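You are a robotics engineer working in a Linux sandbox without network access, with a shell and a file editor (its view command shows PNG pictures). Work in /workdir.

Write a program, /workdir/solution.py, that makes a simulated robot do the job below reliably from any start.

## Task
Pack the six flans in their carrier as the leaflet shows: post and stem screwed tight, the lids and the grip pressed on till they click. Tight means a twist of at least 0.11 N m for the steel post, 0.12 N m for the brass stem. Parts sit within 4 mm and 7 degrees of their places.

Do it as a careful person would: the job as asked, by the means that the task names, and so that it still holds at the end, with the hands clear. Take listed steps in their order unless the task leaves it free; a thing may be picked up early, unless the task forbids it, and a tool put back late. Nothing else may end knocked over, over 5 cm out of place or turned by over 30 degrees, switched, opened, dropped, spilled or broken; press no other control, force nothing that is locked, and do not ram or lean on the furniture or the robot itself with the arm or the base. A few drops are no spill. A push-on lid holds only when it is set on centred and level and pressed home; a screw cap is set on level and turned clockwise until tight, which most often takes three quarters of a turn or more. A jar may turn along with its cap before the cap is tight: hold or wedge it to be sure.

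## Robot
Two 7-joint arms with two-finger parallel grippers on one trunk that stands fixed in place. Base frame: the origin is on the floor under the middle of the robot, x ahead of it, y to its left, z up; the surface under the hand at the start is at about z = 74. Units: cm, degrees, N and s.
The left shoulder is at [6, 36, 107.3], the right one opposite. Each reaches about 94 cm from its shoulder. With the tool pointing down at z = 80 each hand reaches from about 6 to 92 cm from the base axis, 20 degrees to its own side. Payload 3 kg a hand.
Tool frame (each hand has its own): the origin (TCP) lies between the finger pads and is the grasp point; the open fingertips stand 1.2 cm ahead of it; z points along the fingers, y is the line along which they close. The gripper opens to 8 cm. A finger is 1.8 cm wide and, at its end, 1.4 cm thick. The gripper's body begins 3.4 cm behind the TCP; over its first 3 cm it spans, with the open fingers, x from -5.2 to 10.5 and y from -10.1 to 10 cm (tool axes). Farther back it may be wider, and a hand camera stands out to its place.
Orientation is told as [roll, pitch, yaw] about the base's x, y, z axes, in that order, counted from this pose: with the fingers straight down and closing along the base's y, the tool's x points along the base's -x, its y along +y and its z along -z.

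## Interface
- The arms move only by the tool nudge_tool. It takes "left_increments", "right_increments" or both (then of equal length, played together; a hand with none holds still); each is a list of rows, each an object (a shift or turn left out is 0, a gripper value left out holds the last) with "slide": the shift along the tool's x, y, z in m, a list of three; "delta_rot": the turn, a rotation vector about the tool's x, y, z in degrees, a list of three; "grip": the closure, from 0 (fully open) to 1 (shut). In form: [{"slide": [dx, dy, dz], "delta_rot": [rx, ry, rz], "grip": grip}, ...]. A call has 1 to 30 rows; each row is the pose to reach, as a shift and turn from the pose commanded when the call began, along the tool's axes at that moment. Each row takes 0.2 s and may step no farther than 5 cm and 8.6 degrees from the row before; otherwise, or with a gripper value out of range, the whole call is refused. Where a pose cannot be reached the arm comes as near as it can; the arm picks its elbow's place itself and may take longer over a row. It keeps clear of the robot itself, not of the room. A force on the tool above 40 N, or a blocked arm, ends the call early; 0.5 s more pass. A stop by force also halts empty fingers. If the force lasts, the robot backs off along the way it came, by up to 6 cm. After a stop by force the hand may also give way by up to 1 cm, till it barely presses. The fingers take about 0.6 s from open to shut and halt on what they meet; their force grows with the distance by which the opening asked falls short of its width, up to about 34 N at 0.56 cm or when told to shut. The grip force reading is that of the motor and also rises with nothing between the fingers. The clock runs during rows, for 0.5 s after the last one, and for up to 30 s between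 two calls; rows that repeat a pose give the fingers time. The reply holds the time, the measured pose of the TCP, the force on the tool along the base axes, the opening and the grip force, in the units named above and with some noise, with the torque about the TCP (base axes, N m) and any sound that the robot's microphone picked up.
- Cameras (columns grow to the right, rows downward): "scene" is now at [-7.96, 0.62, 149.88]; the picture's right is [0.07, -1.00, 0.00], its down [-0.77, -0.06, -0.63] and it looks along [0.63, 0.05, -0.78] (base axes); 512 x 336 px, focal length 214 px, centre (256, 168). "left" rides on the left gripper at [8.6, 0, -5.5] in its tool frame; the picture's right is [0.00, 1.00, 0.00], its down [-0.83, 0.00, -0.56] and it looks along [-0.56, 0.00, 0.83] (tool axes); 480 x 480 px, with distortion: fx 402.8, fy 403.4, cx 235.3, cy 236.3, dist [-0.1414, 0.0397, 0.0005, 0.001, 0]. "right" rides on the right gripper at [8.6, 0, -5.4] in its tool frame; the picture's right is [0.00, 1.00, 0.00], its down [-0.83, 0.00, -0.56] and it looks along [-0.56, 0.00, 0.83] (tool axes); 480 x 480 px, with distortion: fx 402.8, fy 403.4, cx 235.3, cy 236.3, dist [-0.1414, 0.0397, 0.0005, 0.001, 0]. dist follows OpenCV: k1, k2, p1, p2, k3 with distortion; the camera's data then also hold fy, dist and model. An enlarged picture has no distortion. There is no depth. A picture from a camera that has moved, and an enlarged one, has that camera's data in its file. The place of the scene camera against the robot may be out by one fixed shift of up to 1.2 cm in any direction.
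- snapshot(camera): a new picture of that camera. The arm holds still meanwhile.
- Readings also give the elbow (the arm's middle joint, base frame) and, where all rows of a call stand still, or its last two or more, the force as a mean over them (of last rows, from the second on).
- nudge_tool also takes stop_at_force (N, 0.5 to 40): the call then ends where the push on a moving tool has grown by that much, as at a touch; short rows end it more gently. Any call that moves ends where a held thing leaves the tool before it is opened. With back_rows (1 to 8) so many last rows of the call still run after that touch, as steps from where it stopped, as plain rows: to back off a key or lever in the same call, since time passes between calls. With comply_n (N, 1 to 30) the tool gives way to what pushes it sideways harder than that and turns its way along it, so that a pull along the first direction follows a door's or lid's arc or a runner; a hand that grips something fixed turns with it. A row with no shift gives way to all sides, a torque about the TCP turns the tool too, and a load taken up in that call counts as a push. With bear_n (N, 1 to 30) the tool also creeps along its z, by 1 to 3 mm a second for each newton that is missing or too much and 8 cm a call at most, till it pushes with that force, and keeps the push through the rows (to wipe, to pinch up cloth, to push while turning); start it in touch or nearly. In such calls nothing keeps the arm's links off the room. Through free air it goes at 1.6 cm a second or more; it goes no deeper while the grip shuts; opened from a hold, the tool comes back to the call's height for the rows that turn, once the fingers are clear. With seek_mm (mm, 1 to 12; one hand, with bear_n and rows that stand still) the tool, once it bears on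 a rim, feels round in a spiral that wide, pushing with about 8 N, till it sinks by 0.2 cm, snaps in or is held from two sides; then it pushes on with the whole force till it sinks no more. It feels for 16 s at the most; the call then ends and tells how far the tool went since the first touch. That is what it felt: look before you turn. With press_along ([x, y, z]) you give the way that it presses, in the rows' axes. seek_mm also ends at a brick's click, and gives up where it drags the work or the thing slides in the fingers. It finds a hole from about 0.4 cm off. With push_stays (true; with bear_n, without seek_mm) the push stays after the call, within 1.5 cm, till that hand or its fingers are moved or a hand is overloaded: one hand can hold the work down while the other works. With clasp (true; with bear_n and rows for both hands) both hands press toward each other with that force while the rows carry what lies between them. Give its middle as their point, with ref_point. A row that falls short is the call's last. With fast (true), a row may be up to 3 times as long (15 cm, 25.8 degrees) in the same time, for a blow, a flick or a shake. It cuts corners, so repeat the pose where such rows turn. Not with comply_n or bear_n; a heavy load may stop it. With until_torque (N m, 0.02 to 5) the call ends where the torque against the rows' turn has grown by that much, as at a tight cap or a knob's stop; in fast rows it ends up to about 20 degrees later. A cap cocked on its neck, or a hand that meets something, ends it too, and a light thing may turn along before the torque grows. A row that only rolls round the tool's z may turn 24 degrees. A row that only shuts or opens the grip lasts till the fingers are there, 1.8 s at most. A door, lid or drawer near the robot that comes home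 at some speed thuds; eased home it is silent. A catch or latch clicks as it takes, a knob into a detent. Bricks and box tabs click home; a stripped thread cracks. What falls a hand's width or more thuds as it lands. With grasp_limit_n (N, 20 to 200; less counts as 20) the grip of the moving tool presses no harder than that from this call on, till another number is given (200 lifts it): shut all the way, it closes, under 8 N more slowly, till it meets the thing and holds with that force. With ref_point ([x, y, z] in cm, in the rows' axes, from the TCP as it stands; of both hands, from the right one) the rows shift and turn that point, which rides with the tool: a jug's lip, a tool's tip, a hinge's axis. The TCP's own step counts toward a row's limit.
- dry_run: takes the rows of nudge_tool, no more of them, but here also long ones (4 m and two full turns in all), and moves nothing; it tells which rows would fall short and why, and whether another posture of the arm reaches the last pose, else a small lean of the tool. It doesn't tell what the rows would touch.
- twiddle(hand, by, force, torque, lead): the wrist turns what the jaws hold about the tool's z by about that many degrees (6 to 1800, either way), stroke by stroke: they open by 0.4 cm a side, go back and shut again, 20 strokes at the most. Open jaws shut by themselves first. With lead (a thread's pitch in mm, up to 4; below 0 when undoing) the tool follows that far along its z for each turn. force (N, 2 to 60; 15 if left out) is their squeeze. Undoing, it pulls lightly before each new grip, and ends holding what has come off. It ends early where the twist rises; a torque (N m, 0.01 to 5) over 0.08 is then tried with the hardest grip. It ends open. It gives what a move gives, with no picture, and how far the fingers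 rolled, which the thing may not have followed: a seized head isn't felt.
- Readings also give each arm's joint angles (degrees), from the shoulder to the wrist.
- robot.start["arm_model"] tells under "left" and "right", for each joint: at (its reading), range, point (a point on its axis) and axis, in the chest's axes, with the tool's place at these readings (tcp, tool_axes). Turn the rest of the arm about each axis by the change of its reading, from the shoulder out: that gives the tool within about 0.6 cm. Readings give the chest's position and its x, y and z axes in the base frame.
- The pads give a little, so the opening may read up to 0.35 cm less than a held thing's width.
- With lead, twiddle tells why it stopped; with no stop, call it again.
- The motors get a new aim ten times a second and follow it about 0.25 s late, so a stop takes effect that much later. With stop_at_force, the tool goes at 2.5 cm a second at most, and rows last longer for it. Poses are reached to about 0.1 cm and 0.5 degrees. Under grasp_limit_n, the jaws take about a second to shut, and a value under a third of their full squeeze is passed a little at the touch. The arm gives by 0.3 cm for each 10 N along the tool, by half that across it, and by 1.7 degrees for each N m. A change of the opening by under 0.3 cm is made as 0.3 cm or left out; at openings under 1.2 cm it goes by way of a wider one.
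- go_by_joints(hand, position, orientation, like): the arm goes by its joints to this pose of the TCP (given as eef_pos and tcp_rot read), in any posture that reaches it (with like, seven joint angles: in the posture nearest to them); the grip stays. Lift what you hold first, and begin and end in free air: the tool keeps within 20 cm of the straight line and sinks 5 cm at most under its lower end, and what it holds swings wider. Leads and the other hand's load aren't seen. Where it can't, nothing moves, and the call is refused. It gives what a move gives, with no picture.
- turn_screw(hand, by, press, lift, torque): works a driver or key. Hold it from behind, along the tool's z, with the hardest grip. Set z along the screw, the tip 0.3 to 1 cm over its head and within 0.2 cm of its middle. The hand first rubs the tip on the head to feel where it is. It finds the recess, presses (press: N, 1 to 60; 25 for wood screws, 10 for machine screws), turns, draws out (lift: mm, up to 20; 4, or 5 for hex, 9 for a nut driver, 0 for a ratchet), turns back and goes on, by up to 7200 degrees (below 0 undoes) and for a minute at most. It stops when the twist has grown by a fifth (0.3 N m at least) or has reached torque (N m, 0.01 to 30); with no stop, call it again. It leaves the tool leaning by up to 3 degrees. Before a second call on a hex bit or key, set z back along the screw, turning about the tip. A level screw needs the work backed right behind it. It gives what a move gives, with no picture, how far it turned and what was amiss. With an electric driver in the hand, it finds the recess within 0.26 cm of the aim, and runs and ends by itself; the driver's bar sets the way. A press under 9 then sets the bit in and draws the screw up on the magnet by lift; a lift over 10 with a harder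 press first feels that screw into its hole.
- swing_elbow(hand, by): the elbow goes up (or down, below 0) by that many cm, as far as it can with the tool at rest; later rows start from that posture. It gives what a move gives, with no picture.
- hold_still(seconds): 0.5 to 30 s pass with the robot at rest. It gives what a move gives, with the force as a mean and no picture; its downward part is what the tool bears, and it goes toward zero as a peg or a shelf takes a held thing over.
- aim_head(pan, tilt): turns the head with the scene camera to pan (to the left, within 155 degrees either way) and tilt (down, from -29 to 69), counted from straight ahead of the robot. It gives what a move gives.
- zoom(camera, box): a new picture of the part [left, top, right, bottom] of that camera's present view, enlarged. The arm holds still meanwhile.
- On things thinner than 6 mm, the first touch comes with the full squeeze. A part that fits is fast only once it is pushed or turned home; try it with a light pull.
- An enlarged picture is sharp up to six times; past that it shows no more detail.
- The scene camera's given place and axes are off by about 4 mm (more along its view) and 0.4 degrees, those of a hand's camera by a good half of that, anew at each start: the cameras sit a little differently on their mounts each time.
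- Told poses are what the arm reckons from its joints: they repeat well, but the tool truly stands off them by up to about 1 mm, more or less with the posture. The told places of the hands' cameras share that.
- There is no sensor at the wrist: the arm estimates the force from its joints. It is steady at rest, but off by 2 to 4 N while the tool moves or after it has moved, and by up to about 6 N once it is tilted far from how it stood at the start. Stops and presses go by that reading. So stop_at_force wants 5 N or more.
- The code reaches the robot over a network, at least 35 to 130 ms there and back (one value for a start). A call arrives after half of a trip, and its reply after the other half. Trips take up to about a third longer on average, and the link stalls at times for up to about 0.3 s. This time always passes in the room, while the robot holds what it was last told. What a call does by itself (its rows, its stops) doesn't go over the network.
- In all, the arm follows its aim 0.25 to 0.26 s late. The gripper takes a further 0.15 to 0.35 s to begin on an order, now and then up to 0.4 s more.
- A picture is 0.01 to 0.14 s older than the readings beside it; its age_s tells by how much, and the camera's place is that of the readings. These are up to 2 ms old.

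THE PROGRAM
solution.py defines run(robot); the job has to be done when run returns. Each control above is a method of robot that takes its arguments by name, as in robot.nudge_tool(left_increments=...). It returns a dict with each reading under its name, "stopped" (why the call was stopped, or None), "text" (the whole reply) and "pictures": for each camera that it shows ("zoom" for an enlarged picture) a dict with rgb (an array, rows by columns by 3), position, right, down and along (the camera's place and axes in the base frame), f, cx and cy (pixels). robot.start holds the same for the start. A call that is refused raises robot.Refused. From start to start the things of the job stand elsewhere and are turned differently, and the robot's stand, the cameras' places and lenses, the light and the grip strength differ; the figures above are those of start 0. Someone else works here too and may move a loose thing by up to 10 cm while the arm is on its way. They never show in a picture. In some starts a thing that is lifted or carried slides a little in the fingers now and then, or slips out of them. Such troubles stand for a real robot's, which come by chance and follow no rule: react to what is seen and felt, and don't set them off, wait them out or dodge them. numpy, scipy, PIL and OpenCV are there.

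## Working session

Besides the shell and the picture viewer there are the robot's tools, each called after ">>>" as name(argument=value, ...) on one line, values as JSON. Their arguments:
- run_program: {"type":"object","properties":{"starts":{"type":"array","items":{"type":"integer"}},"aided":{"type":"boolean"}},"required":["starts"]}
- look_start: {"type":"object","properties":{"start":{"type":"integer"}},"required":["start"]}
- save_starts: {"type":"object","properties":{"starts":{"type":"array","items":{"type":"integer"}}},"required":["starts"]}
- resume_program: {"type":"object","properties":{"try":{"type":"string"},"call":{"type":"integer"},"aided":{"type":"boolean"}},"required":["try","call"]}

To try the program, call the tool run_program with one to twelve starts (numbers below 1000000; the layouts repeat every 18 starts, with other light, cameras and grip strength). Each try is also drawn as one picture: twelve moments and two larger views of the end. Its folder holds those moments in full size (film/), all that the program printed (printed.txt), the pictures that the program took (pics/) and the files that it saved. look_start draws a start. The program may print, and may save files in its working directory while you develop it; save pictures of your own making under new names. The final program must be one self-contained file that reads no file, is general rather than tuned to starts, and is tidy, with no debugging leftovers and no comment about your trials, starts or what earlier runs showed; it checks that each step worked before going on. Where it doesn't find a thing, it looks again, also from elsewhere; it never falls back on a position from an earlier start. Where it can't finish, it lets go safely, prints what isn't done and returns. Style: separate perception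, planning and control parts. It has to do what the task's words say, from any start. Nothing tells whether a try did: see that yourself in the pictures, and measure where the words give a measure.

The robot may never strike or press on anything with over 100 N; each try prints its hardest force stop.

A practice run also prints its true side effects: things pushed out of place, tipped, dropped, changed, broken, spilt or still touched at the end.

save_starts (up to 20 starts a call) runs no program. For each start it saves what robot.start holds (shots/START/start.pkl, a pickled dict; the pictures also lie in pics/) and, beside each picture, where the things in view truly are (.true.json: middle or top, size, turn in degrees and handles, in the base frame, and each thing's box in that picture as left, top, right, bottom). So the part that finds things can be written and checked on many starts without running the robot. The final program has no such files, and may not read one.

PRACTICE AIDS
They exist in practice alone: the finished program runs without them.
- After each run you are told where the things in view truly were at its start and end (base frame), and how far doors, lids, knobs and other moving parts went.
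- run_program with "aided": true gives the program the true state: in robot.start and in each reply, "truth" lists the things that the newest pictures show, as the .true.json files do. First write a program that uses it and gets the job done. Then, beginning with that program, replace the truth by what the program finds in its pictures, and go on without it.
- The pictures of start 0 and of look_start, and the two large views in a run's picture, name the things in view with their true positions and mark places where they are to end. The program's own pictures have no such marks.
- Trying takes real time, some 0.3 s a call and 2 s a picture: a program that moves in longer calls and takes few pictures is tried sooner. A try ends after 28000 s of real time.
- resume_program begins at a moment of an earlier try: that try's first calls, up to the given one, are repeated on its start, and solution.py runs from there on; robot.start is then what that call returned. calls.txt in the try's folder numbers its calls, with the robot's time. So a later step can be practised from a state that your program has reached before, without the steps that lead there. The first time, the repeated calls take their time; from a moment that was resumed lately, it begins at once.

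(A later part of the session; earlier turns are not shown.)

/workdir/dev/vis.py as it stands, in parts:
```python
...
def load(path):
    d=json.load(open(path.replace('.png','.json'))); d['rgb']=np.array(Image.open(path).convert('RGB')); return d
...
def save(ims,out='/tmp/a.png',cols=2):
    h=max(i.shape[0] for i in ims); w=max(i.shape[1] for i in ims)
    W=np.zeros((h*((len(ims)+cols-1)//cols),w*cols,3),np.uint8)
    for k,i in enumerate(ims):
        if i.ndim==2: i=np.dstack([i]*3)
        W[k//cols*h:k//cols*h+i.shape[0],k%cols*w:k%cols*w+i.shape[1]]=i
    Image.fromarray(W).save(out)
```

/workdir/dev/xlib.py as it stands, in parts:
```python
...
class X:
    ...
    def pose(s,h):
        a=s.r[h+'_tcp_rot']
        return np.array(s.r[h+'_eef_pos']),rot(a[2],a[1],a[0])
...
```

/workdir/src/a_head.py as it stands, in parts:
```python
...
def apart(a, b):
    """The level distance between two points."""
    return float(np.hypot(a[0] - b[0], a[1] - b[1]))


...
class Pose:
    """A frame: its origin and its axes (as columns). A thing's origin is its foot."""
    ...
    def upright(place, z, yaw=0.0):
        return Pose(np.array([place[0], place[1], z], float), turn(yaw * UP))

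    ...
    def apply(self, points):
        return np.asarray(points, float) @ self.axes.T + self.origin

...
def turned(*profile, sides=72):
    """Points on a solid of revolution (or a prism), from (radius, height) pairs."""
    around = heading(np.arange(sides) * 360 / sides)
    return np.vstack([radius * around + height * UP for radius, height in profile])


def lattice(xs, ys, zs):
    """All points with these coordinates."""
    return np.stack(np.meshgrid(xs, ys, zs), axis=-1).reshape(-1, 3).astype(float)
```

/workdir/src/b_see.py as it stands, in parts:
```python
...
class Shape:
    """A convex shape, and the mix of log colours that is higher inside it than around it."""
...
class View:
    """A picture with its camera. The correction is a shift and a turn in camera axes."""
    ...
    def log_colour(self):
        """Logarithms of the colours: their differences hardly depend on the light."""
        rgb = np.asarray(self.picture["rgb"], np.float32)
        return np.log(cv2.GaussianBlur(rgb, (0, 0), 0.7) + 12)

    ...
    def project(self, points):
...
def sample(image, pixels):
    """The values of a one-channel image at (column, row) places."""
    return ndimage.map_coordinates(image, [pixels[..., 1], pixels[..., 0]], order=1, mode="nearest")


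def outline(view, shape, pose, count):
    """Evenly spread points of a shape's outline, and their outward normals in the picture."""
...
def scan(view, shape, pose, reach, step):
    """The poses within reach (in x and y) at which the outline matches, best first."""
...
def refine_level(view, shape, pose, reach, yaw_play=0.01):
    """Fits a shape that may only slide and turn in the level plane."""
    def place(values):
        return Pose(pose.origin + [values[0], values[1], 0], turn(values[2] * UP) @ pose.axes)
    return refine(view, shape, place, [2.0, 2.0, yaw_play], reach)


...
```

>>> run_program(starts=[20,21,22,24,25,26,27,28,29,30,31,32], aided=true)

```text
start 20: the program ran to its end; ended at 4 s after 9 calls; force stops 0; side effects: none; picture: runs/011_start20/film.png
truly, at the start (base frame, cm): flan carrier base middle [58.8, -1.3, 75.4], turned -83.0 degrees; upper flan tier middle [69.0, 21.5, 75.2], turned -90.0 degrees; filled flan mould middle [40.9, -2.5, 76.3], turned -97.0 degrees; filled flan mould middle [65.3, -22.3, 76.3], turned 98.0 degrees; filled flan mould middle [44.8, -17.0, 76.3], turned -75.0 degrees; filled flan mould middle [84.7, -20.7, 76.3], turned -76.0 degrees; filled flan mould middle [74.4, 3.9, 76.3], turned -170.0 degrees; filled flan mould middle [69.4, -42.4, 76.3], turned -6.0 degrees; steel post middle [75.6, -12.0, 79.6], turned -90.0 degrees; brass stem middle [75.6, -18.4, 78.1], turned -90.0 degrees; wooden grip middle [53.6, -15.5, 75.6], turned 67.0 degrees; white flan lid middle [40.1, 8.7, 75.1], turned -104.0 degrees; white flan lid middle [49.3, 23.4, 75.1], turned 80.0 degrees; white flan lid middle [32.7, 21.5, 75.1], turned -152.0 degrees; white flan lid middle [67.5, 40.5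, 75.1], turned -161.0 degrees; white flan lid middle [83.6, 40.2, 75.1], turned -34.0 degrees
truly, at the end (base frame, cm): flan carrier base middle [58.8, -1.3, 75.4], turned -83.0 degrees; upper flan tier middle [69.0, 21.5, 75.2], turned -90.0 degrees; filled flan mould middle [40.9, -2.5, 76.3], turned -97.0 degrees; filled flan mould middle [65.3, -22.3, 76.3], turned 98.0 degrees; filled flan mould middle [44.8, -17.0, 76.3], turned -75.0 degrees; filled flan mould middle [84.7, -20.7, 76.3], turned -76.0 degrees; filled flan mould middle [74.4, 3.9, 76.3], turned -170.0 degrees; filled flan mould middle [69.4, -42.4, 76.3], turned -6.0 degrees; steel post middle [75.6, -12.0, 79.6], turned -90.0 degrees; brass stem middle [75.6, -18.4, 78.1], turned -90.0 degrees; wooden grip middle [53.6, -15.5, 75.6], turned 67.0 degrees; white flan lid middle [40.1, 8.7, 75.1], turned -104.0 degrees; white flan lid middle [49.3, 23.4, 75.1], turned 80.0 degrees; white flan lid middle [32.7, 21.5, 75.1], turned -152.0 degrees; white flan lid middle [67.5, 40.5, 75.1], turned -161.0 degrees; white flan lid middle [83.6, 40.2, 75.1], turned -34.0 degrees
[] 3.5

start 21: the program ran to its end; ended at 4 s after 9 calls; force stops 0; side effects: none; picture: runs/011_start21/film.png
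truly, at the start (base frame, cm): flan carrier base middle [54.6, -5.1, 75.4], turned -94.0 degrees; upper flan tier middle [69.7, 16.5, 75.2], turned -90.0 degrees; filled flan mould middle [69.9, -4.1, 76.3], turned 39.0 degrees; filled flan mould middle [40.5, -25.9, 76.3], turned -144.0 degrees; filled flan mould middle [68.4, -20.6, 76.3], turned -164.0 degrees; filled flan mould middle [78.1, -47.4, 76.3], turned 72.0 degrees; filled flan mould middle [89.0, -33.4, 76.3], turned -25.0 degrees; filled flan mould middle [57.0, -29.7, 76.3], turned -120.0 degrees; steel post middle [77.0, -20.3, 79.6], turned -91.0 degrees; brass stem middle [76.9, -26.7, 78.1], turned -91.0 degrees; wooden grip middle [74.3, -12.0, 75.6], turned 173.0 degrees; white flan lid middle [41.5, 13.2, 75.1], turned -51.0 degrees; white flan lid middle [48.0, 23.3, 75.1], turned -161.0 degrees; white flan lid middle [63.4, 32.8, 75.1], turned -149.0 degrees; white flan lid middle [41.6, 36.9, 75.1], turned -124.0 degrees; white flan lid middle [78.8, 37.4, 75.1], turned -148.0 degrees
truly, at the end (base frame, cm): flan carrier base middle [54.6, -5.1, 75.4], turned -94.0 degrees; upper flan tier middle [69.7, 16.5, 75.2], turned -90.0 degrees; filled flan mould middle [69.9, -4.1, 76.3], turned 39.0 degrees; filled flan mould middle [40.5, -25.9, 76.3], turned -144.0 degrees; filled flan mould middle [68.4, -20.6, 76.3], turned -164.0 degrees; filled flan mould middle [78.1, -47.4, 76.3], turned 72.0 degrees; filled flan mould middle [89.0, -33.4, 76.3], turned -25.0 degrees; filled flan mould middle [57.0, -29.7, 76.3], turned -120.0 degrees; steel post middle [77.0, -20.3, 79.6], turned -91.0 degrees; brass stem middle [76.9, -26.7, 78.1], turned -91.0 degrees; wooden grip middle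 [74.3, -12.0, 75.6], turned 173.0 degrees; white flan lid middle [41.5, 13.2, 75.1], turned -51.0 degrees; white flan lid middle [48.0, 23.3, 75.1], turned -161.0 degrees; white flan lid middle [63.4, 32.8, 75.1], turned -149.0 degrees; white flan lid middle [41.6, 36.9, 75.1], turned -124.0 degrees; white flan lid middle [78.8, 37.4, 75.1], turned -148.0 degrees
[] 3.6

start 22: the program ran to its end; ended at 5 s after 9 calls; force stops 0; side effects: none; picture: runs/011_start22/film.png
truly, at the start (base frame, cm): flan carrier base middle [63.4, -4.7, 75.4], turned -90.0 degrees; upper flan tier middle [76.8, 15.6, 75.2], turned -92.0 degrees; filled flan mould middle [59.0, -18.9, 76.3], turned -100.0 degrees; filled flan mould middle [56.8, -29.6, 76.3], turned 159.0 degrees; filled flan mould middle [67.4, -31.1, 76.3], turned -176.0 degrees; filled flan mould middle [70.5, -22.0, 76.3], turned 144.0 degrees; filled flan mould middle [43.9, -13.0, 76.3], turned 133.0 degrees; filled flan mould middle [54.7, -41.3, 76.3], turned -63.0 degrees; steel post middle [79.9, -15.3, 79.6], turned -84.0 degrees; brass stem middle [80.6, -21.6, 78.1], turned -84.0 degrees; wooden grip middle [77.7, 0.8, 75.6], turned -23.0 degrees; white flan lid middle [60.6, 10.1, 75.1], turned 109.0 degrees; white flan lid middle [59.2, 37.6, 75.1], turned 165.0 degrees; white flan lid middle [60.2, 25.3, 75.1], turned -84.0 degrees; white flan lid middle [44.8, 18.7, 75.1], turned -160.0 degrees; white flan lid middle [73.6, 39.0, 75.1], turned -27.0 degrees
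truly, at the end (base frame, cm): flan carrier base middle [63.4, -4.7, 75.4], turned -90.0 degrees; upper flan tier middle [76.8, 15.6, 75.2], turned -92.0 degrees; filled flan mould middle [59.0, -18.9, 76.3], turned -100.0 degrees; filled flan mould middle [56.8, -29.6, 76.3], turned 159.0 degrees; filled flan mould middle [67.4, -31.1, 76.3], turned -176.0 degrees; filled flan mould middle [70.5, -22.0, 76.3], turned 144.0 degrees; filled flan mould middle [43.9, -13.0, 76.3], turned 133.0 degrees; filled flan mould middle [54.7, -41.3, 76.3], turned -63.0 degrees; steel post middle [79.9, -15.3, 79.6], turned -84.0 degrees; brass stem middle [80.6, -21.6, 78.1], turned -84.0 degrees; wooden grip middle [77.7, 0.8, 75.6], turned -23.0 degrees; white flan lid middle [60.6, 10.1, 75.1], turned 109.0 degrees; white flan lid middle [59.2, 37.6, 75.1], turned 165.0 degrees; white flan lid middle [60.2, 25.3, 75.1], turned -84.0 degrees; white flan lid middle [44.8, 18.7, 75.1], turned -160.0 degrees; white flan lid middle [73.6, 39.0, 75.1], turned -27.0 degrees
[] 4.2

start 24: the program ran to its end; ended at 5 s after 9 calls; force stops 0; side effects: none; picture: runs/011_start24/film.png
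truly, at the start (base frame, cm): flan carrier base middle [60.0, -10.0, 75.4], turned -90.0 degrees; upper flan tier middle [69.4, 12.2, 75.2], turned -91.0 degrees; filled flan mould middle [40.9, -20.2, 76.3], turned 13.0 degrees; filled flan mould middle [54.2, -37.7, 76.3], turned 20.0 degrees; filled flan mould middle [40.3, -41.5, 76.3], turned -93.0 degrees; filled flan mould middle [44.9, -10.7, 76.3], turned 74.0 degrees; filled flan mould middle [62.5, -27.5, 76.3], turned -152.0 degrees; filled flan mould middle [73.4, -53.4, 76.3], turned -91.0 degrees; steel post middle [76.0, -21.8, 79.6], turned -95.0 degrees; brass stem middle [75.4, -28.2, 78.1], turned -95.0 degrees; wooden grip middle [77.3, -10.9, 75.6], turned -13.0 degrees; white flan lid middle [45.3, 6.1, 75.1], turned -151.0 degrees; white flan lid middle [39.8, 31.0, 75.1], turned -134.0 degrees; white flan lid middle [51.7, 22.4, 75.1], turned 74.0 degrees; white flan lid middle [54.6, 38.8, 75.1], turned -120.0 degrees; white flan lid middle [85.7, 31.2, 75.1], turned 176.0 degrees
truly, at the end (base frame, cm): flan carrier base middle [60.0, -10.0, 75.4], turned -90.0 degrees; upper flan tier middle [69.4, 12.2, 75.2], turned -91.0 degrees; filled flan mould middle [40.9, -20.2, 76.3], turned 13.0 degrees; filled flan mould middle [54.2, -37.7, 76.3], turned 20.0 degrees; filled flan mould middle [40.3, -41.5, 76.3], turned -93.0 degrees; filled flan mould middle [44.9, -10.7, 76.3], turned 74.0 degrees; filled flan mould middle [62.5, -27.5, 76.3], turned -152.0 degrees; filled flan mould middle [73.4, -53.4, 76.3], turned -91.0 degrees; steel post middle [76.0, -21.8, 79.6], turned -95.0 degrees; brass stem middle [75.4, -28.2, 78.1], turned -95.0 degrees; wooden grip middle [77.3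, -10.9, 75.6], turned -13.0 degrees; white flan lid middle [45.3, 6.1, 75.1], turned -151.0 degrees; white flan lid middle [39.8, 31.0, 75.1], turned -134.0 degrees; white flan lid middle [51.7, 22.4, 75.1], turned 74.0 degrees; white flan lid middle [54.6, 38.8, 75.1], turned -120.0 degrees; white flan lid middle [85.7, 31.2, 75.1], turned 176.0 degrees
[] 4.6

start 25: the program ran to its end; ended at 4 s after 9 calls; force stops 0; side effects: none; picture: runs/011_start25/film.png
truly, at the start (base frame, cm): flan carrier base middle [60.7, 0.8, 75.4], turned -90.0 degrees; upper flan tier middle [64.4, 25.4, 75.2], turned -93.0 degrees; filled flan mould middle [47.7, -28.5, 76.3], turned 97.0 degrees; filled flan mould middle [41.6, -15.8, 76.3], turned 178.0 degrees; filled flan mould middle [82.7, -40.0, 76.3], turned -18.0 degrees; filled flan mould middle [50.2, -38.9, 76.3], turned 1.0 degrees; filled flan mould middle [51.9, -14.9, 76.3], turned -179.0 degrees; filled flan mould middle [62.2, -28.1, 76.3], turned 60.0 degrees; steel post middle [76.1, -13.4, 79.6], turned -86.0 degrees; brass stem middle [76.6, -19.7, 78.1], turned -86.0 degrees; wooden grip middle [66.6, -16.3, 75.6], turned -6.0 degrees; white flan lid middle [43.5, 5.6, 75.1], turned -67.0 degrees; white flan lid middle [45.8, 22.3, 75.1], turned 157.0 degrees; white flan lid middle [51.4, 45.7, 75.1], turned -89.0 degrees; white flan lid middle [69.6, 42.8, 75.1], turned -97.0 degrees; white flan lid middle [83.5, 31.4, 75.1], turned -51.0 degrees
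truly, at the end (base frame, cm): flan carrier base middle [60.7, 0.8, 75.4], turned -90.0 degrees; upper flan tier middle [64.4, 25.4, 75.2], turned -93.0 degrees; filled flan mould middle [47.7, -28.5, 76.3], turned 97.0 degrees; filled flan mould middle [41.6, -15.8, 76.3], turned 178.0 degrees; filled flan mould middle [82.7, -40.0, 76.3], turned -18.0 degrees; filled flan mould middle [50.2, -38.9, 76.3], turned 1.0 degrees; filled flan mould middle [51.9, -14.9, 76.3], turned -179.0 degrees; filled flan mould middle [62.2, -28.1, 76.3], turned 60.0 degrees; steel post middle [76.1, -13.4, 79.6], turned -86.0 degrees; brass stem middle [76.6, -19.7, 78.1], turned -86.0 degrees; wooden grip middle [66.6, -16.3, 75.6], turned -6.0 degrees; white flan lid middle [43.5, 5.6, 75.1], turned -67.0 degrees; white flan lid middle [45.8, 22.3, 75.1], turned 157.0 degrees; white flan lid middle [51.4, 45.7, 75.1], turned -89.0 degrees; white flan lid middle [69.6, 42.8, 75.1], turned -97.0 degrees; white flan lid middle [83.5, 31.4, 75.1], turned -51.0 degrees
[] 3.4

start 26: the program ran to its end; ended at 5 s after 9 calls; force stops 0; side effects: none; picture: runs/011_start26/film.png
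truly, at the start (base frame, cm): flan carrier base middle [70.3, 6.1, 75.4], turned -89.0 degrees; upper flan tier middle [66.8, 28.8, 75.2], turned -81.0 degrees; filled flan mould middle [71.7, -21.6, 76.3], turned -139.0 degrees; filled flan mould middle [49.2, -18.3, 76.3], turned -129.0 degrees; filled flan mould middle [54.7, 2.8, 76.3], turned -18.0 degrees; filled flan mould middle [39.6, -20.8, 76.3], turned 147.0 degrees; filled flan mould middle [47.4, -33.6, 76.3], turned -179.0 degrees; filled flan mould middle [67.6, -40.4, 76.3], turned 109.0 degrees; steel post middle [62.1, -18.2, 79.6], turned -81.0 degrees; brass stem middle [63.1, -24.5, 78.1], turned -81.0 degrees; wooden grip middle [41.3, -7.4, 75.6], turned 17.0 degrees; white flan lid middle [45.7, 47.3, 75.1], turned 51.0 degrees; white flan lid middle [35.2, 25.5, 75.1], turned 33.0 degrees; white flan lid middle [60.4, 55.2, 75.1], turned -120.0 degrees; white flan lid middle [46.3, 12.5, 75.1], turned -167.0 degrees; white flan lid middle [81.3, 45.5, 75.1], turned -26.0 degrees
truly, at the end (base frame, cm): flan carrier base middle [70.3, 6.1, 75.4], turned -89.0 degrees; upper flan tier middle [66.8, 28.8, 75.2], turned -81.0 degrees; filled flan mould middle [71.7, -21.6, 76.3], turned -139.0 degrees; filled flan mould middle [49.2, -18.3, 76.3], turned -129.0 degrees; filled flan mould middle [54.7, 2.8, 76.3], turned -18.0 degrees; filled flan mould middle [39.6, -20.8, 76.3], turned 147.0 degrees; filled flan mould middle [47.4, -33.6, 76.3], turned -179.0 degrees; filled flan mould middle [67.6, -40.4, 76.3], turned 109.0 degrees; steel post middle [62.1, -18.2, 79.6], turned -81.0 degrees; brass stem middle [63.1, -24.5, 78.1], turned -81.0 degrees; wooden grip middle [41.3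, -7.4, 75.6], turned 17.0 degrees; white flan lid middle [45.7, 47.3, 75.1], turned 51.0 degrees; white flan lid middle [35.2, 25.5, 75.1], turned 33.0 degrees; white flan lid middle [60.4, 55.2, 75.1], turned -120.0 degrees; white flan lid middle [46.3, 12.5, 75.1], turned -167.0 degrees; white flan lid middle [81.3, 45.5, 75.1], turned -26.0 degrees
[] 4.4

start 27: the program ran to its end; ended at 3 s after 9 calls; force stops 0; side effects: none; picture: runs/011_start27/film.png
truly, at the start (base frame, cm): flan carrier base middle [66.5, 10.6, 75.4], turned -5.0 degrees; upper flan tier middle [74.4, 31.9, 75.2], turned -88.0 degrees; filled flan mould middle [37.9, 5.7, 76.3], turned -48.0 degrees; filled flan mould middle [57.5, -4.6, 76.3], turned 149.0 degrees; filled flan mould middle [60.2, -21.7, 76.3], turned 57.0 degrees; filled flan mould middle [50.3, -19.9, 76.3], turned -45.0 degrees; filled flan mould middle [48.1, 20.1, 76.3], turned 15.0 degrees; filled flan mould middle [89.2, -30.4, 76.3], turned 99.0 degrees; steel post middle [78.3, -4.6, 79.6], turned -106.0 degrees; brass stem middle [76.6, -10.7, 78.1], turned -106.0 degrees; wooden grip middle [81.8, 3.8, 75.6], turned 69.0 degrees; white flan lid middle [57.3, 26.3, 75.1], turned -110.0 degrees; white flan lid middle [45.8, 30.6, 75.1], turned -132.0 degrees; white flan lid middle [44.7, 48.7, 75.1], turned -135.0 degrees; white flan lid middle [64.2, 52.5, 75.1], turned 26.0 degrees; white flan lid middle [79.9, 49.1, 75.1], turned -64.0 degrees
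truly, at the end (base frame, cm): flan carrier base middle [66.5, 10.6, 75.4], turned -5.0 degrees; upper flan tier middle [74.4, 31.9, 75.2], turned -88.0 degrees; filled flan mould middle [37.9, 5.7, 76.3], turned -48.0 degrees; filled flan mould middle [57.5, -4.6, 76.3], turned 149.0 degrees; filled flan mould middle [60.2, -21.7, 76.3], turned 57.0 degrees; filled flan mould middle [50.3, -19.9, 76.3], turned -45.0 degrees; filled flan mould middle [48.1, 20.1, 76.3], turned 15.0 degrees; filled flan mould middle [89.2, -30.4, 76.3], turned 99.0 degrees; steel post middle [78.3, -4.6, 79.6], turned -106.0 degrees; brass stem middle [76.6, -10.7, 78.1], turned -106.0 degrees; wooden grip middle [81.8, 3.8, 75.6], turned 69.0 degrees; white flan lid middle [57.3, 26.3, 75.1], turned -110.0 degrees; white flan lid middle [45.8, 30.6, 75.1], turned -132.0 degrees; white flan lid middle [44.7, 48.7, 75.1], turned -135.0 degrees; white flan lid middle [64.2, 52.5, 75.1], turned 26.0 degrees; white flan lid middle [79.9, 49.1, 75.1], turned -64.0 degrees
[] 2.9

start 28: the program ran to its end; ended at 5 s after 9 calls; force stops 0; side effects: none; picture: runs/011_start28/film.png
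truly, at the start (base frame, cm): flan carrier base middle [44.1, 9.0, 75.4], turned -33.0 degrees; upper flan tier middle [69.5, 22.9, 75.2], turned -87.0 degrees; filled flan mould middle [63.6, -25.4, 76.3], turned 63.0 degrees; filled flan mould middle [58.5, -35.5, 76.3], turned 13.0 degrees; filled flan mould middle [62.9, -45.2, 76.3], turned 48.0 degrees; filled flan mould middle [47.4, -35.2, 76.3], turned 109.0 degrees; filled flan mould middle [65.6, -8.8, 76.3], turned -39.0 degrees; filled flan mould middle [39.9, -13.3, 76.3], turned -25.0 degrees; steel post middle [76.1, -13.1, 79.6], turned -84.0 degrees; brass stem middle [76.7, -19.5, 78.1], turned -84.0 degrees; wooden grip middle [67.6, -16.2, 75.6], turned -177.0 degrees; white flan lid middle [52.0, 47.5, 75.1], turned -13.0 degrees; white flan lid middle [53.7, 30.6, 75.1], turned -69.0 degrees; white flan lid middle [37.3, 29.7, 75.1], turned 16.0 degrees; white flan lid middle [63.2, 46.4, 75.1], turned 110.0 degrees; white flan lid middle [86.4, 31.6, 75.1], turned 68.0 degrees
truly, at the end (base frame, cm): flan carrier base middle [44.1, 9.0, 75.4], turned -33.0 degrees; upper flan tier middle [69.5, 22.9, 75.2], turned -87.0 degrees; filled flan mould middle [63.6, -25.4, 76.3], turned 63.0 degrees; filled flan mould middle [58.5, -35.5, 76.3], turned 13.0 degrees; filled flan mould middle [62.9, -45.2, 76.3], turned 48.0 degrees; filled flan mould middle [47.4, -35.2, 76.3], turned 109.0 degrees; filled flan mould middle [65.6, -8.8, 76.3], turned -39.0 degrees; filled flan mould middle [39.9, -13.3, 76.3], turned -25.0 degrees; steel post middle [76.1, -13.1, 79.6], turned -84.0 degrees; brass stem middle [76.7, -19.5, 78.1], turned -84.0 degrees; wooden grip middle [67.6, -16.2,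 75.6], turned -177.0 degrees; white flan lid middle [52.0, 47.5, 75.1], turned -13.0 degrees; white flan lid middle [53.7, 30.6, 75.1], turned -69.0 degrees; white flan lid middle [37.3, 29.7, 75.1], turned 16.0 degrees; white flan lid middle [63.2, 46.4, 75.1], turned 110.0 degrees; white flan lid middle [86.4, 31.6, 75.1], turned 68.0 degrees
[] 3.8

start 29: the program ran to its end; ended at 5 s after 9 calls; force stops 0; side effects: none; picture: runs/011_start29/film.png
truly, at the start (base frame, cm): flan carrier base middle [65.0, -5.0, 75.4], turned -90.0 degrees; upper flan tier middle [72.5, 16.4, 75.2], turned -91.0 degrees; filled flan mould middle [49.7, -17.9, 76.3], turned 71.0 degrees; filled flan mould middle [88.6, -36.6, 76.3], turned -62.0 degrees; filled flan mould middle [66.5, -47.6, 76.3], turned 81.0 degrees; filled flan mould middle [58.2, -24.3, 76.3], turned 97.0 degrees; filled flan mould middle [50.1, -7.6, 76.3], turned 109.0 degrees; filled flan mould middle [58.0, -36.5, 76.3], turned -109.0 degrees; steel post middle [75.1, -27.4, 79.6], turned -102.0 degrees; brass stem middle [73.8, -33.7, 78.1], turned -102.0 degrees; wooden grip middle [79.6, -13.6, 75.6], turned -61.0 degrees; white flan lid middle [49.3, 6.4, 75.1], turned -145.0 degrees; white flan lid middle [55.9, 17.7, 75.1], turned -4.0 degrees; white flan lid middle [39.7, 28.5, 75.1], turned -70.0 degrees; white flan lid middle [55.3, 34.2, 75.1], turned -84.0 degrees; white flan lid middle [85.5, 39.5, 75.1], turned -144.0 degrees
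truly, at the end (base frame, cm): flan carrier base middle [65.0, -5.0, 75.4], turned -90.0 degrees; upper flan tier middle [72.5, 16.4, 75.2], turned -91.0 degrees; filled flan mould middle [49.7, -17.9, 76.3], turned 71.0 degrees; filled flan mould middle [88.6, -36.6, 76.3], turned -62.0 degrees; filled flan mould middle [66.5, -47.6, 76.3], turned 81.0 degrees; filled flan mould middle [58.2, -24.3, 76.3], turned 97.0 degrees; filled flan mould middle [50.1, -7.6, 76.3], turned 109.0 degrees; filled flan mould middle [58.0, -36.5, 76.3], turned -109.0 degrees; steel post middle [75.1, -27.4, 79.6], turned -102.0 degrees; brass stem middle [73.8, -33.7, 78.1], turned -102.0 degrees; wooden grip middle [79.6, -13.6, 75.6], turned -61.0 degrees; white flan lid middle [49.3, 6.4, 75.1], turned -145.0 degrees; white flan lid middle [55.9, 17.7, 75.1], turned -4.0 degrees; white flan lid middle [39.7, 28.5, 75.1], turned -70.0 degrees; white flan lid middle [55.3, 34.2, 75.1], turned -84.0 degrees; white flan lid middle [85.5, 39.5, 75.1], turned -144.0 degrees
[] 3.7

start 30: the program ran to its end; ended at 5 s after 9 calls; force stops 0; side effects: none; picture: runs/011_start30/film.png
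truly, at the start (base frame, cm): flan carrier base middle [60.0, 5.0, 75.4], turned -90.0 degrees; upper flan tier middle [67.5, 27.7, 75.2], turned 95.0 degrees; filled flan mould middle [55.1, -33.5, 76.3], turned 128.0 degrees; filled flan mould middle [55.3, -17.5, 76.3], turned 82.0 degrees; filled flan mould middle [34.6, -16.9, 76.3], turned 83.0 degrees; filled flan mould middle [64.8, -13.4, 76.3], turned 16.0 degrees; filled flan mould middle [74.6, 5.8, 76.3], turned 67.0 degrees; filled flan mould middle [69.4, -26.9, 76.3], turned -17.0 degrees; steel post middle [75.7, -10.5, 79.6], turned -85.0 degrees; brass stem middle [76.3, -16.8, 78.1], turned -85.0 degrees; wooden grip middle [82.6, 35.6, 75.6], turned -145.0 degrees; white flan lid middle [45.1, -2.4, 75.1], turned 91.0 degrees; white flan lid middle [36.4, 36.2, 75.1], turned -104.0 degrees; white flan lid middle [37.4, 21.0, 75.1], turned 108.0 degrees; white flan lid middle [50.8, 43.7, 75.1], turned 173.0 degrees; white flan lid middle [79.2, 45.9, 75.1], turned 134.0 degrees
truly, at the end (base frame, cm): flan carrier base middle [60.0, 5.0, 75.4], turned -90.0 degrees; upper flan tier middle [67.5, 27.7, 75.2], turned 95.0 degrees; filled flan mould middle [55.1, -33.5, 76.3], turned 128.0 degrees; filled flan mould middle [55.3, -17.5, 76.3], turned 82.0 degrees; filled flan mould middle [34.6, -16.9, 76.3], turned 83.0 degrees; filled flan mould middle [64.8, -13.4, 76.3], turned 16.0 degrees; filled flan mould middle [74.6, 5.8, 76.3], turned 67.0 degrees; filled flan mould middle [69.4, -26.9, 76.3], turned -17.0 degrees; steel post middle [75.7, -10.5, 79.6], turned -85.0 degrees; brass stem middle [76.3, -16.8, 78.1], turned -85.0 degrees; wooden grip middle [82.6, 35.6, 75.6],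 turned -145.0 degrees; white flan lid middle [45.1, -2.4, 75.1], turned 91.0 degrees; white flan lid middle [36.4, 36.2, 75.1], turned -104.0 degrees; white flan lid middle [37.4, 21.0, 75.1], turned 108.0 degrees; white flan lid middle [50.8, 43.7, 75.1], turned 173.0 degrees; white flan lid middle [79.2, 45.9, 75.1], turned 134.0 degrees
[] 3.9

start 31: the program ran to its end; ended at 4 s after 9 calls; force stops 0; side effects: none; picture: runs/011_start31/film.png
truly, at the start (base frame, cm): flan carrier base middle [62.1, -4.6, 75.4], turned -3.0 degrees; upper flan tier middle [70.4, 18.6, 75.2], turned -96.0 degrees; filled flan mould middle [45.3, -23.8, 76.3], turned -162.0 degrees; filled flan mould middle [32.4, -27.9, 76.3], turned -150.0 degrees; filled flan mould middle [52.3, -37.8, 76.3], turned 161.0 degrees; filled flan mould middle [62.0, -32.6, 76.3], turned 41.0 degrees; filled flan mould middle [62.7, -20.1, 76.3], turned -177.0 degrees; filled flan mould middle [73.0, -40.0, 76.3], turned -35.0 degrees; steel post middle [76.5, -19.6, 79.6], turned -95.0 degrees; brass stem middle [75.9, -26.0, 78.1], turned -95.0 degrees; wooden grip middle [56.0, 10.8, 75.6], turned 155.0 degrees; white flan lid middle [45.6, 4.5, 75.1], turned -176.0 degrees; white flan lid middle [34.2, 8.7, 75.1], turned -27.0 degrees; white flan lid middle [47.3, 20.9, 75.1], turned -74.0 degrees; white flan lid middle [49.5, 34.5, 75.1], turned 6.0 degrees; white flan lid middle [67.7, 42.0, 75.1], turned 146.0 degrees
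truly, at the end (base frame, cm): flan carrier base middle [62.1, -4.6, 75.4], turned -3.0 degrees; upper flan tier middle [70.4, 18.6, 75.2], turned -96.0 degrees; filled flan mould middle [45.3, -23.8, 76.3], turned -162.0 degrees; filled flan mould middle [32.4, -27.9, 76.3], turned -150.0 degrees; filled flan mould middle [52.3, -37.8, 76.3], turned 161.0 degrees; filled flan mould middle [62.0, -32.6, 76.3], turned 41.0 degrees; filled flan mould middle [62.7, -20.1, 76.3], turned -177.0 degrees; filled flan mould middle [73.0, -40.0, 76.3], turned -35.0 degrees; steel post middle [76.5, -19.6, 79.6], turned -95.0 degrees; brass stem middle [75.9, -26.0, 78.1], turned -95.0 degrees; wooden grip middle [56.0, 10.8, 75.6], turned 155.0 degrees; white flan lid middle [45.6, 4.5, 75.1], turned -176.0 degrees; white flan lid middle [34.2, 8.7, 75.1], turned -27.0 degrees; white flan lid middle [47.3, 20.9, 75.1], turned -74.0 degrees; white flan lid middle [49.5, 34.5, 75.1], turned 6.0 degrees; white flan lid middle [67.7, 42.0, 75.1], turned 146.0 degrees
[] 3.5

start 32: the program ran to its end; ended at 4 s after 9 calls; force stops 0; side effects: none; picture: runs/011_start32/film.png
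truly, at the start (base frame, cm): flan carrier base middle [64.0, -13.8, 75.4], turned -89.0 degrees; upper flan tier middle [74.3, 11.9, 75.2], turned -74.0 degrees; filled flan mould middle [59.5, -50.1, 76.3], turned 168.0 degrees; filled flan mould middle [37.9, -34.4, 76.3], turned -178.0 degrees; filled flan mould middle [77.1, -50.2, 76.3], turned 27.0 degrees; filled flan mould middle [49.3, -23.9, 76.3], turned -9.0 degrees; filled flan mould middle [61.4, -27.9, 76.3], turned -74.0 degrees; filled flan mould middle [69.7, -31.7, 76.3], turned -171.0 degrees; steel post middle [78.8, -17.4, 79.6], turned -84.0 degrees; brass stem middle [79.5, -23.8, 78.1], turned -84.0 degrees; wooden grip middle [79.1, -9.5, 75.6], turned -25.0 degrees; white flan lid middle [54.2, 11.6, 75.1], turned 100.0 degrees; white flan lid middle [45.3, -7.0, 75.1], turned 38.0 degrees; white flan lid middle [38.9, 15.2, 75.1], turned -148.0 degrees; white flan lid middle [80.5, 30.1, 75.1], turned 5.0 degrees; white flan lid middle [70.9, 32.1, 75.1], turned -66.0 degrees
truly, at the end (base frame, cm): flan carrier base middle [64.0, -13.8, 75.4], turned -89.0 degrees; upper flan tier middle [74.3, 11.9, 75.2], turned -74.0 degrees; filled flan mould middle [59.5, -50.1, 76.3], turned 168.0 degrees; filled flan mould middle [37.9, -34.4, 76.3], turned -178.0 degrees; filled flan mould middle [77.1, -50.2, 76.3], turned 27.0 degrees; filled flan mould middle [49.3, -23.9, 76.3], turned -9.0 degrees; filled flan mould middle [61.4, -27.9, 76.3], turned -74.0 degrees; filled flan mould middle [69.7, -31.7, 76.3], turned -171.0 degrees; steel post middle [78.8, -17.4, 79.6], turned -84.0 degrees; brass stem middle [79.5, -23.8, 78.1], turned -84.0 degrees; wooden grip middle [79.1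, -9.5, 75.6], turned -25.0 degrees; white flan lid middle [54.2, 11.6, 75.1], turned 100.0 degrees; white flan lid middle [45.3, -7.0, 75.1], turned 38.0 degrees; white flan lid middle [38.9, 15.2, 75.1], turned -148.0 degrees; white flan lid middle [80.5, 30.1, 75.1], turned 5.0 degrees; white flan lid middle [70.9, 32.1, 75.1], turned -66.0 degrees
[] 4.0
```

```bash
cd /workdir && python - <<'E'
import sys,pickle,cv2,numpy as np
sys.path.insert(0,'dev'); import vis
ims=[e['pic']['rgb'] for e in pickle.load(open('runs/011_start20/log.pkl','rb'))]
for e in pickle.load(open('runs/011_start20/log.pkl','rb')): print(np.round(e['box']),e['f'],e['pic']['f'],e['pic']['rgb'].shape)
for s in (21,26,27,28,30,32): ims.append(pickle.load(open(f'runs/011_start{s}/log.pkl','rb'))[4]['pic']['rgb'])
vis.save(ims,cols=3)
import json
for s in range(18):
    T={}
    for c in ('scene','left','right'):
        for t in json.load(open(f'shots/{s}/pics/000_{c}.true.json'))['things']:
            if 'leaflet' in t['name'] or 'holder' in t['name']: T[t['name']]=(t['centre'],t['yaw'])
    print(s,T)
E
```

```text
[140. 114. 371. 226.] 225.3 497.3 (336, 512, 3)
[ 23. 152. 272. 268.] 225.3 463.3 (336, 512, 3)
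[239. 152. 488. 268.] 225.3 463.3 (336, 512, 3)
[ 86. 105. 267. 178.] 225.3 633.9 (336, 512, 3)
[243. 105. 425. 178.] 225.3 633.9 (336, 512, 3)
[146.  64. 365. 157.] 225.3 529.2 (336, 512, 3)
0 {}
1 {}
2 {}
3 {}
4 {}
5 {}
6 {}
7 {}
8 {}
9 {}
10 {}
11 {}
12 {}
13 {}
14 {}
15 {}
16 {}
17 {}
```

View /tmp/a.png

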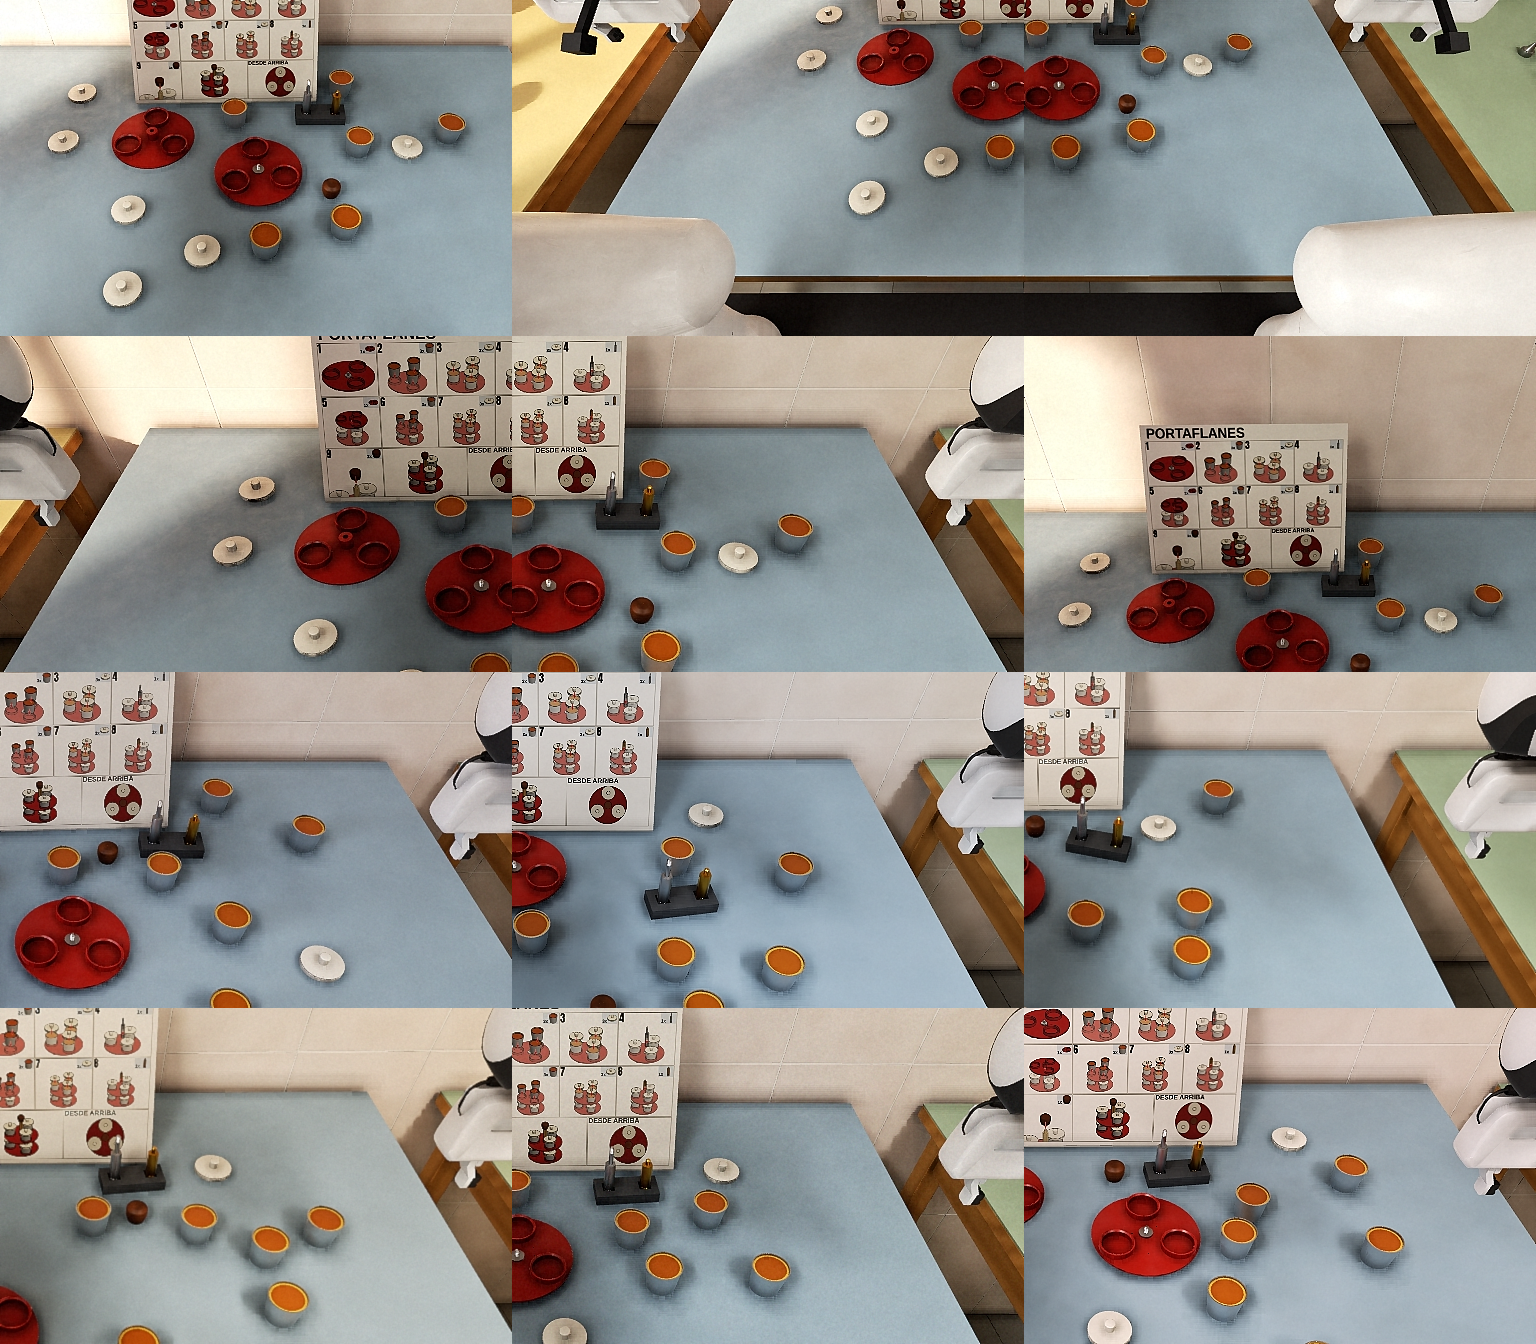

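```bash
cd /workdir && cat > dev/t4.py <<'E'
import sys,glob; sys.argv=sys.argv[:1]
__name__='x'; exec(open('dev/t1.py').read())
np.set_printoptions(suppress=True,precision=2,linewidth=200)
RIM = Shape(turned((2.66, 4.62)), (1, 0, -1), 0.3)
LID = Shape(turned((3.22, 0.0), (3.22, 0.87)), (1, 0, 0), 0.1)
GRIP = Shape(turned((1.3, 0.0), (1.62, .8), (1.78, 2.1), (1.6, 2.7),(0.9,3.2)), (1, -1, 0), 0.25)
STEM = Shape(turned((0.87, 2.0), (0.87, 6.7), (0.4, 7.8)), (0.5,0.5, -1), 0.3)
HOLDER = Shape(lattice([-5.55, 5.55], [-2.38, 2.38], [0, 2.0]), (0, -1, 0), 0.2)
BOARD = Shape(np.array([[s*0.5,y,s*0.866] for s in (0,30) for y in (-21,21)]),(1,0,0),0.15)
def hue(view,shape,pose):
    u=view.project(pose.apply(outline(view,shape,pose,24)[0])); c=u.mean(0)
    inner=c+np.array([0.2,0.45,0.7])[:,None,None]*(u-c)
    L=np.array([np.median(sample(view.log_colour[...,k],inner)) for k in range(3)])
    return L[0]-L[1],L[1]-L[2],L[0]
rows={}
for f in sorted(glob.glob('runs/011_*/log.pkl'))+sorted(glob.glob('runs/010_*/log.pkl')):
    L=pickle.load(open(f,'rb')); T=L[0]['truth']; t0=time.time()
    if '011' in f: tiles=list(zip(L[1:5],[(41,33),(41,-33),(79,33),(79,-33)],[(21,35)]*4)); lf=L[5]
    else: tiles=[(L[1],(58,27),(36,38)),(L[2],(58,-27),(36,38))]; lf=L[3]
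    v=View(lf['pic'],np.zeros(6))
    r=sorted([c for yaw in range(-20,21,4) for c in scan(v,BOARD,Pose.upright((80,0),74,yaw),(16,24),0.7)[:3]],key=lambda c:-c[0])
    fit=refine_level(v,BOARD,r[0][1],1.0,10); board=fit.pose
    print(f,'board',round(r[0][0],2),[(round(float(s),2),(p.origin-board.origin)[:2]) for s,p in r if apart(p.origin,board.origin)>3][:2],board.origin[:2],round(board.yaw,1),round(fit.support,2),round(time.time()-t0,2))
    for name,sh in (('mould',RIM),('lid',LID),('wooden',GRIP),('brass',STEM)):
        tr=[t for t in T if name in t['name']]; seen=set()
        for e,c,reach in tiles:
            v=View(e['pic'],np.zeros(6)); hull=cv2.convexHull(v.project(board.apply(BOARD.points)).astype(np.float32))
            for s,p in scan(v,sh,Pose.upright(c,74),reach,0.4)[:25]:
                if s<0.4: break
                if cv2.pointPolygonTest(hull,tuple(map(float,v.project(p.origin))),False)>0: continue
                ft=refine_level(v,sh,p,0.5); d=[apart(t['centre'],ft.pose.origin) for t in tr]
                near=min(T,key=lambda t:apart(t['centre'],ft.pose.origin))
                if min(d)<3.5: seen.add(int(np.argmin(d)))
                rows.setdefault(name,[]).append((min(d)<3.5,s,ft.support,*hue(v,sh,ft.pose),*ft.pose.origin[:2],f[5:16],near['name'] if apart(near['centre'],ft.pose.origin)<(12 if 'flan c' in near['name'] or 'tier' in near['name'] else 7) else '-'))
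        if len(seen)<len(tr): print('  missed',name,[t['centre'] for i,t in enumerate(tr) if i not in seen])
pickle.dump(rows,open('/tmp/rows.pkl','wb'))
for name,R in rows.items():
    a=np.array([r[1:6] for r in R if r[0]]); print(name,len(a)); print(np.percentile(a,[0,5,50,95,100],axis=0))
    F=sorted([r for r in R if not r[0]],key=lambda r:-r[1]); print(len(F),'false')
    for r in (F[:8] if name!='lid' else F[12:28]): print('   ',np.array(r[1:8]),r[8:])
E
time python dev/t4.py
```

```text
runs/011_start20/log.pkl board 0.48 [(0.37, array([ 0.37, -6.69])), (0.37, array([ -0.33, -10.89]))] [81.03  7.39] 1.2 0.81 0.28
runs/011_start21/log.pkl board 0.57 [(0.41, array([-4.48, -1.15])), (0.4, array([-4.48, -0.45]))] [83.08 -3.05] 1.9 0.94 0.22
runs/011_start22/log.pkl board 0.82 [(0.44, array([ 0.73, 12.04])), (0.43, array([ 0.73, 11.34]))] [89.07 -5.04] -0.0 0.99 0.21
runs/011_start24/log.pkl board 0.53 [(0.42, array([-4.22,  0.34])), (0.36, array([-3.52, -0.36]))] [81.42 -9.44] 0.2 0.98 0.22
runs/011_start25/log.pkl board 0.64 [(0.39, array([-4.02, -1.03])), (0.37, array([-4.02, -0.33]))] [81.92  0.33] 1.7 0.98 0.21
runs/011_start26/log.pkl board 0.61 [(0.38, array([  0.19, -11.71])), (0.35, array([-10.31,   1.59]))] [82.61  1.91] -0.5 1.0 0.2
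runs/011_start27/log.pkl board 0.66 [(0.42, array([-4.41, -0.27])), (0.38, array([-4.41, -0.97]))] [88.61  9.37] 0.8 0.99 0.21
runs/011_start28/log.pkl board 0.42 [(0.38, array([-7.47, -0.27])), (0.38, array([-4.67,  1.83]))] [83.27 -0.43] 0.6 0.54 0.21
runs/011_start29/log.pkl board 0.69 [(0.36, array([ -0.1 , -11.34])), (0.35, array([-4.3 , -0.14]))] [87.1  -6.86] -1.4 0.99 0.21
runs/011_start30/log.pkl board 0.71 [(0.45, array([-3.05, -1.52])), (0.42, array([-3.05, -2.22]))] [81.65 -1.98] 0.2 0.98 0.21
runs/011_start31/log.pkl board 0.66 [(0.41, array([-4.24, -1.1 ])), (0.4, array([-4.24, -0.4 ]))] [82.84 -1.7 ] 1.8 0.99 0.23
runs/011_start32/log.pkl board 0.55 [(0.48, array([-4.43,  0.38])), (0.47, array([-4.43, -0.32]))] [ 88.63 -12.28] 0.1 0.98 0.23
runs/010_start1/log.pkl board 0.64 [(0.37, array([ -0.19, -18.3 ])), (0.35, array([ -0.89, -16.9 ]))] [80.89  0.8 ] -1.3 0.62 0.24
runs/010_start15/log.pkl board 0.5 [(0.34, array([-0.15,  7.28])), (0.31, array([-0.15,  5.88]))] [81.55 10.22] 1.0 0.45 0.24
runs/010_start5/log.pkl board 0.55 [(0.34, array([4.33, 0.  ])), (0.34, array([ -1.27, -11.2 ]))] [86.87 11.9 ] -3.0 0.46 0.26
mould 110
[[0.79 0.51 0.61 0.88 4.81]
 [0.97 0.61 0.66 0.9  4.98]
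 [1.   0.93 0.75 1.18 5.21]
 [1.   0.99 0.88 1.4  5.48]
 [1.   1.   0.93 1.53 5.52]]
543 false
    [ 0.71  0.87  1.54  0.09  4.39 63.24  1.08] ('011_start25', 'flan carrier base')
    [ 0.7   0.81  1.56  0.12  4.67 70.75 10.91] ('011_start24', 'upper flan tier')
    [  0.7    0.93   1.71   0.13   4.77  67.54 -13.36] ('011_start32', 'flan carrier base')
    [ 0.69  0.93  1.59  0.12  4.66 76.46 12.86] ('011_start32', 'upper flan tier')
    [ 0.68  0.53  1.57  0.23  4.72 76.47 20.39] ('011_start22', 'upper flan tier')
    [ 0.68  0.87  1.53  0.15  4.58 65.95 24.49] ('011_start25', 'upper flan tier')
    [ 0.68  0.76  1.37  0.11  4.2  71.28 21.8 ] ('011_start20', 'upper flan tier')
    [ 0.68  0.68  1.58  0.09  4.52 72.09 16.06] ('011_start21', 'upper flan tier')
lid 82
[[ 0.41  0.36 -0.07 -0.02  4.63]
 [ 0.81  0.68  0.    0.02  5.21]
 [ 0.99  0.87  0.05  0.07  5.44]
 [ 1.    1.    0.12  0.17  5.58]
 [ 1.    1.    0.17  0.23  5.59]]
625 false
    [  0.96   0.81   0.08   0.15   5.55  82.92 -25.39] ('010_start5/', '-')
    [  0.96   0.68   0.11   0.15   5.2   81.31 -39.78] ('011_start22', '-')
    [ 0.96  0.63  0.9   1.23  5.03 46.04 -4.34] ('010_start15', 'filled flan mould')
    [  0.95   0.88   0.     0.04   5.33  65.   -37.98] ('011_start25', '-')
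    [  0.94   0.7    0.75   1.04   5.13  68.73 -14.17] ('011_start30', 'filled flan mould')
    [  0.93   0.67   0.68   1.26   5.3   46.17 -11.87] ('011_start24', 'filled flan mould')
    [ 0.93  0.62  0.92  1.23  4.95 46.03 -4.35] ('010_start15', 'filled flan mould')
    [  0.91   0.68   0.77   1.33   5.14  51.83 -20.02] ('011_start29', 'filled flan mould')
    [ 0.89  0.66  0.87  1.26  5.01 42.78 -1.52] ('011_start20', 'filled flan mould')
    [  0.89   0.34   0.76   1.3    5.43  69.18 -21.44] ('010_start1/', 'filled flan mould')
    [  0.88   0.78   0.06   0.12   5.58  66.68 -37.  ] ('010_start1/', '-')
    [ 0.88  0.67  0.75  0.94  5.01 58.68  2.73] ('011_start26', 'filled flan mould')
    [ 0.88  0.69  0.86  1.27  4.99 42.75 -1.27] ('011_start20', 'filled flan mould')
    [  0.87   0.56   0.72   1.25   5.31  54.47 -20.38] ('011_start27', 'filled flan mould')
    [ 0.87  0.63  0.79  1.28  5.05 52.45 -9.09] ('011_start29', 'filled flan mould')
    [ 0.87  0.73  0.86  1.1   4.82 39.96  6.56] ('011_start27', 'filled flan mould')
wooden 17
[[0.85 0.86 0.59 0.45 4.16]
 [0.94 0.97 0.59 0.47 4.17]
 [0.98 1.   0.67 0.55 4.49]
 [0.99 1.   0.87 0.82 4.91]
 [0.99 1.   0.88 0.82 4.93]]
631 false
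    [  0.85   0.63   0.82   1.24   5.03  60.92 -39.04] ('011_start29', 'filled flan mould')
    [  0.84   0.53   0.76   1.15   5.19  59.8  -30.76] ('011_start21', 'filled flan mould')
    [  0.84   0.51   0.8    1.26   5.11  60.45 -26.23] ('011_start29', 'filled flan mould')
    [  0.83   0.5    0.78   1.19   5.04  54.41 -38.31] ('011_start31', 'filled flan mould')
    [  0.82   0.47   0.71   1.13   5.29  55.62 -40.03] ('011_start24', 'filled flan mould')
    [  0.82   0.66   0.73   1.22   5.26  56.88 -34.6 ] ('011_start30', 'filled flan mould')
    [  0.81   0.48   0.91   1.02   4.84  83.25 -42.48] ('010_start1/', 'filled flan mould')
    [  0.81   0.57   0.75   1.19   5.23  56.66 -18.1 ] ('011_start30', 'filled flan mould')
brass 18
[[0.64 0.6  0.25 0.8  4.  ]
 [0.8  0.65 0.27 0.98 4.27]
 [0.93 0.95 0.38 1.11 4.52]
 [0.96 0.99 0.55 1.24 4.77]
 [0.97 1.   0.65 1.26 4.84]]
413 false
    [ 0.74  0.45  0.86  0.81  5.03 38.28 -3.15] ('010_start1/', 'wooden grip')
    [  0.74   0.41   0.8    1.44   5.27  39.88 -15.07] ('011_start28', 'filled flan mould')
    [  0.71   0.42   0.68   1.51   5.48  44.93 -13.32] ('011_start22', 'filled flan mould')
    [  0.7    0.39   0.71   1.35   5.23  40.67 -19.56] ('011_start26', 'filled flan mould')
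    [  0.7    0.39   0.68   1.38   5.22  40.12 -16.74] ('011_start25', 'filled flan mould')
    [  0.7    0.38   0.7    1.35   5.32  39.16 -22.22] ('011_start24', 'filled flan mould')
    [ 0.69  0.53  0.9   1.27  4.99 40.95 -0.1 ] ('011_start20', 'filled flan mould')
    [ 0.69  0.47  0.89  1.3   4.96 41.49 -2.63] ('011_start20', 'filled flan mould')
real	0m55.920s
user	0m52.744s
sys	0m2.342s
```

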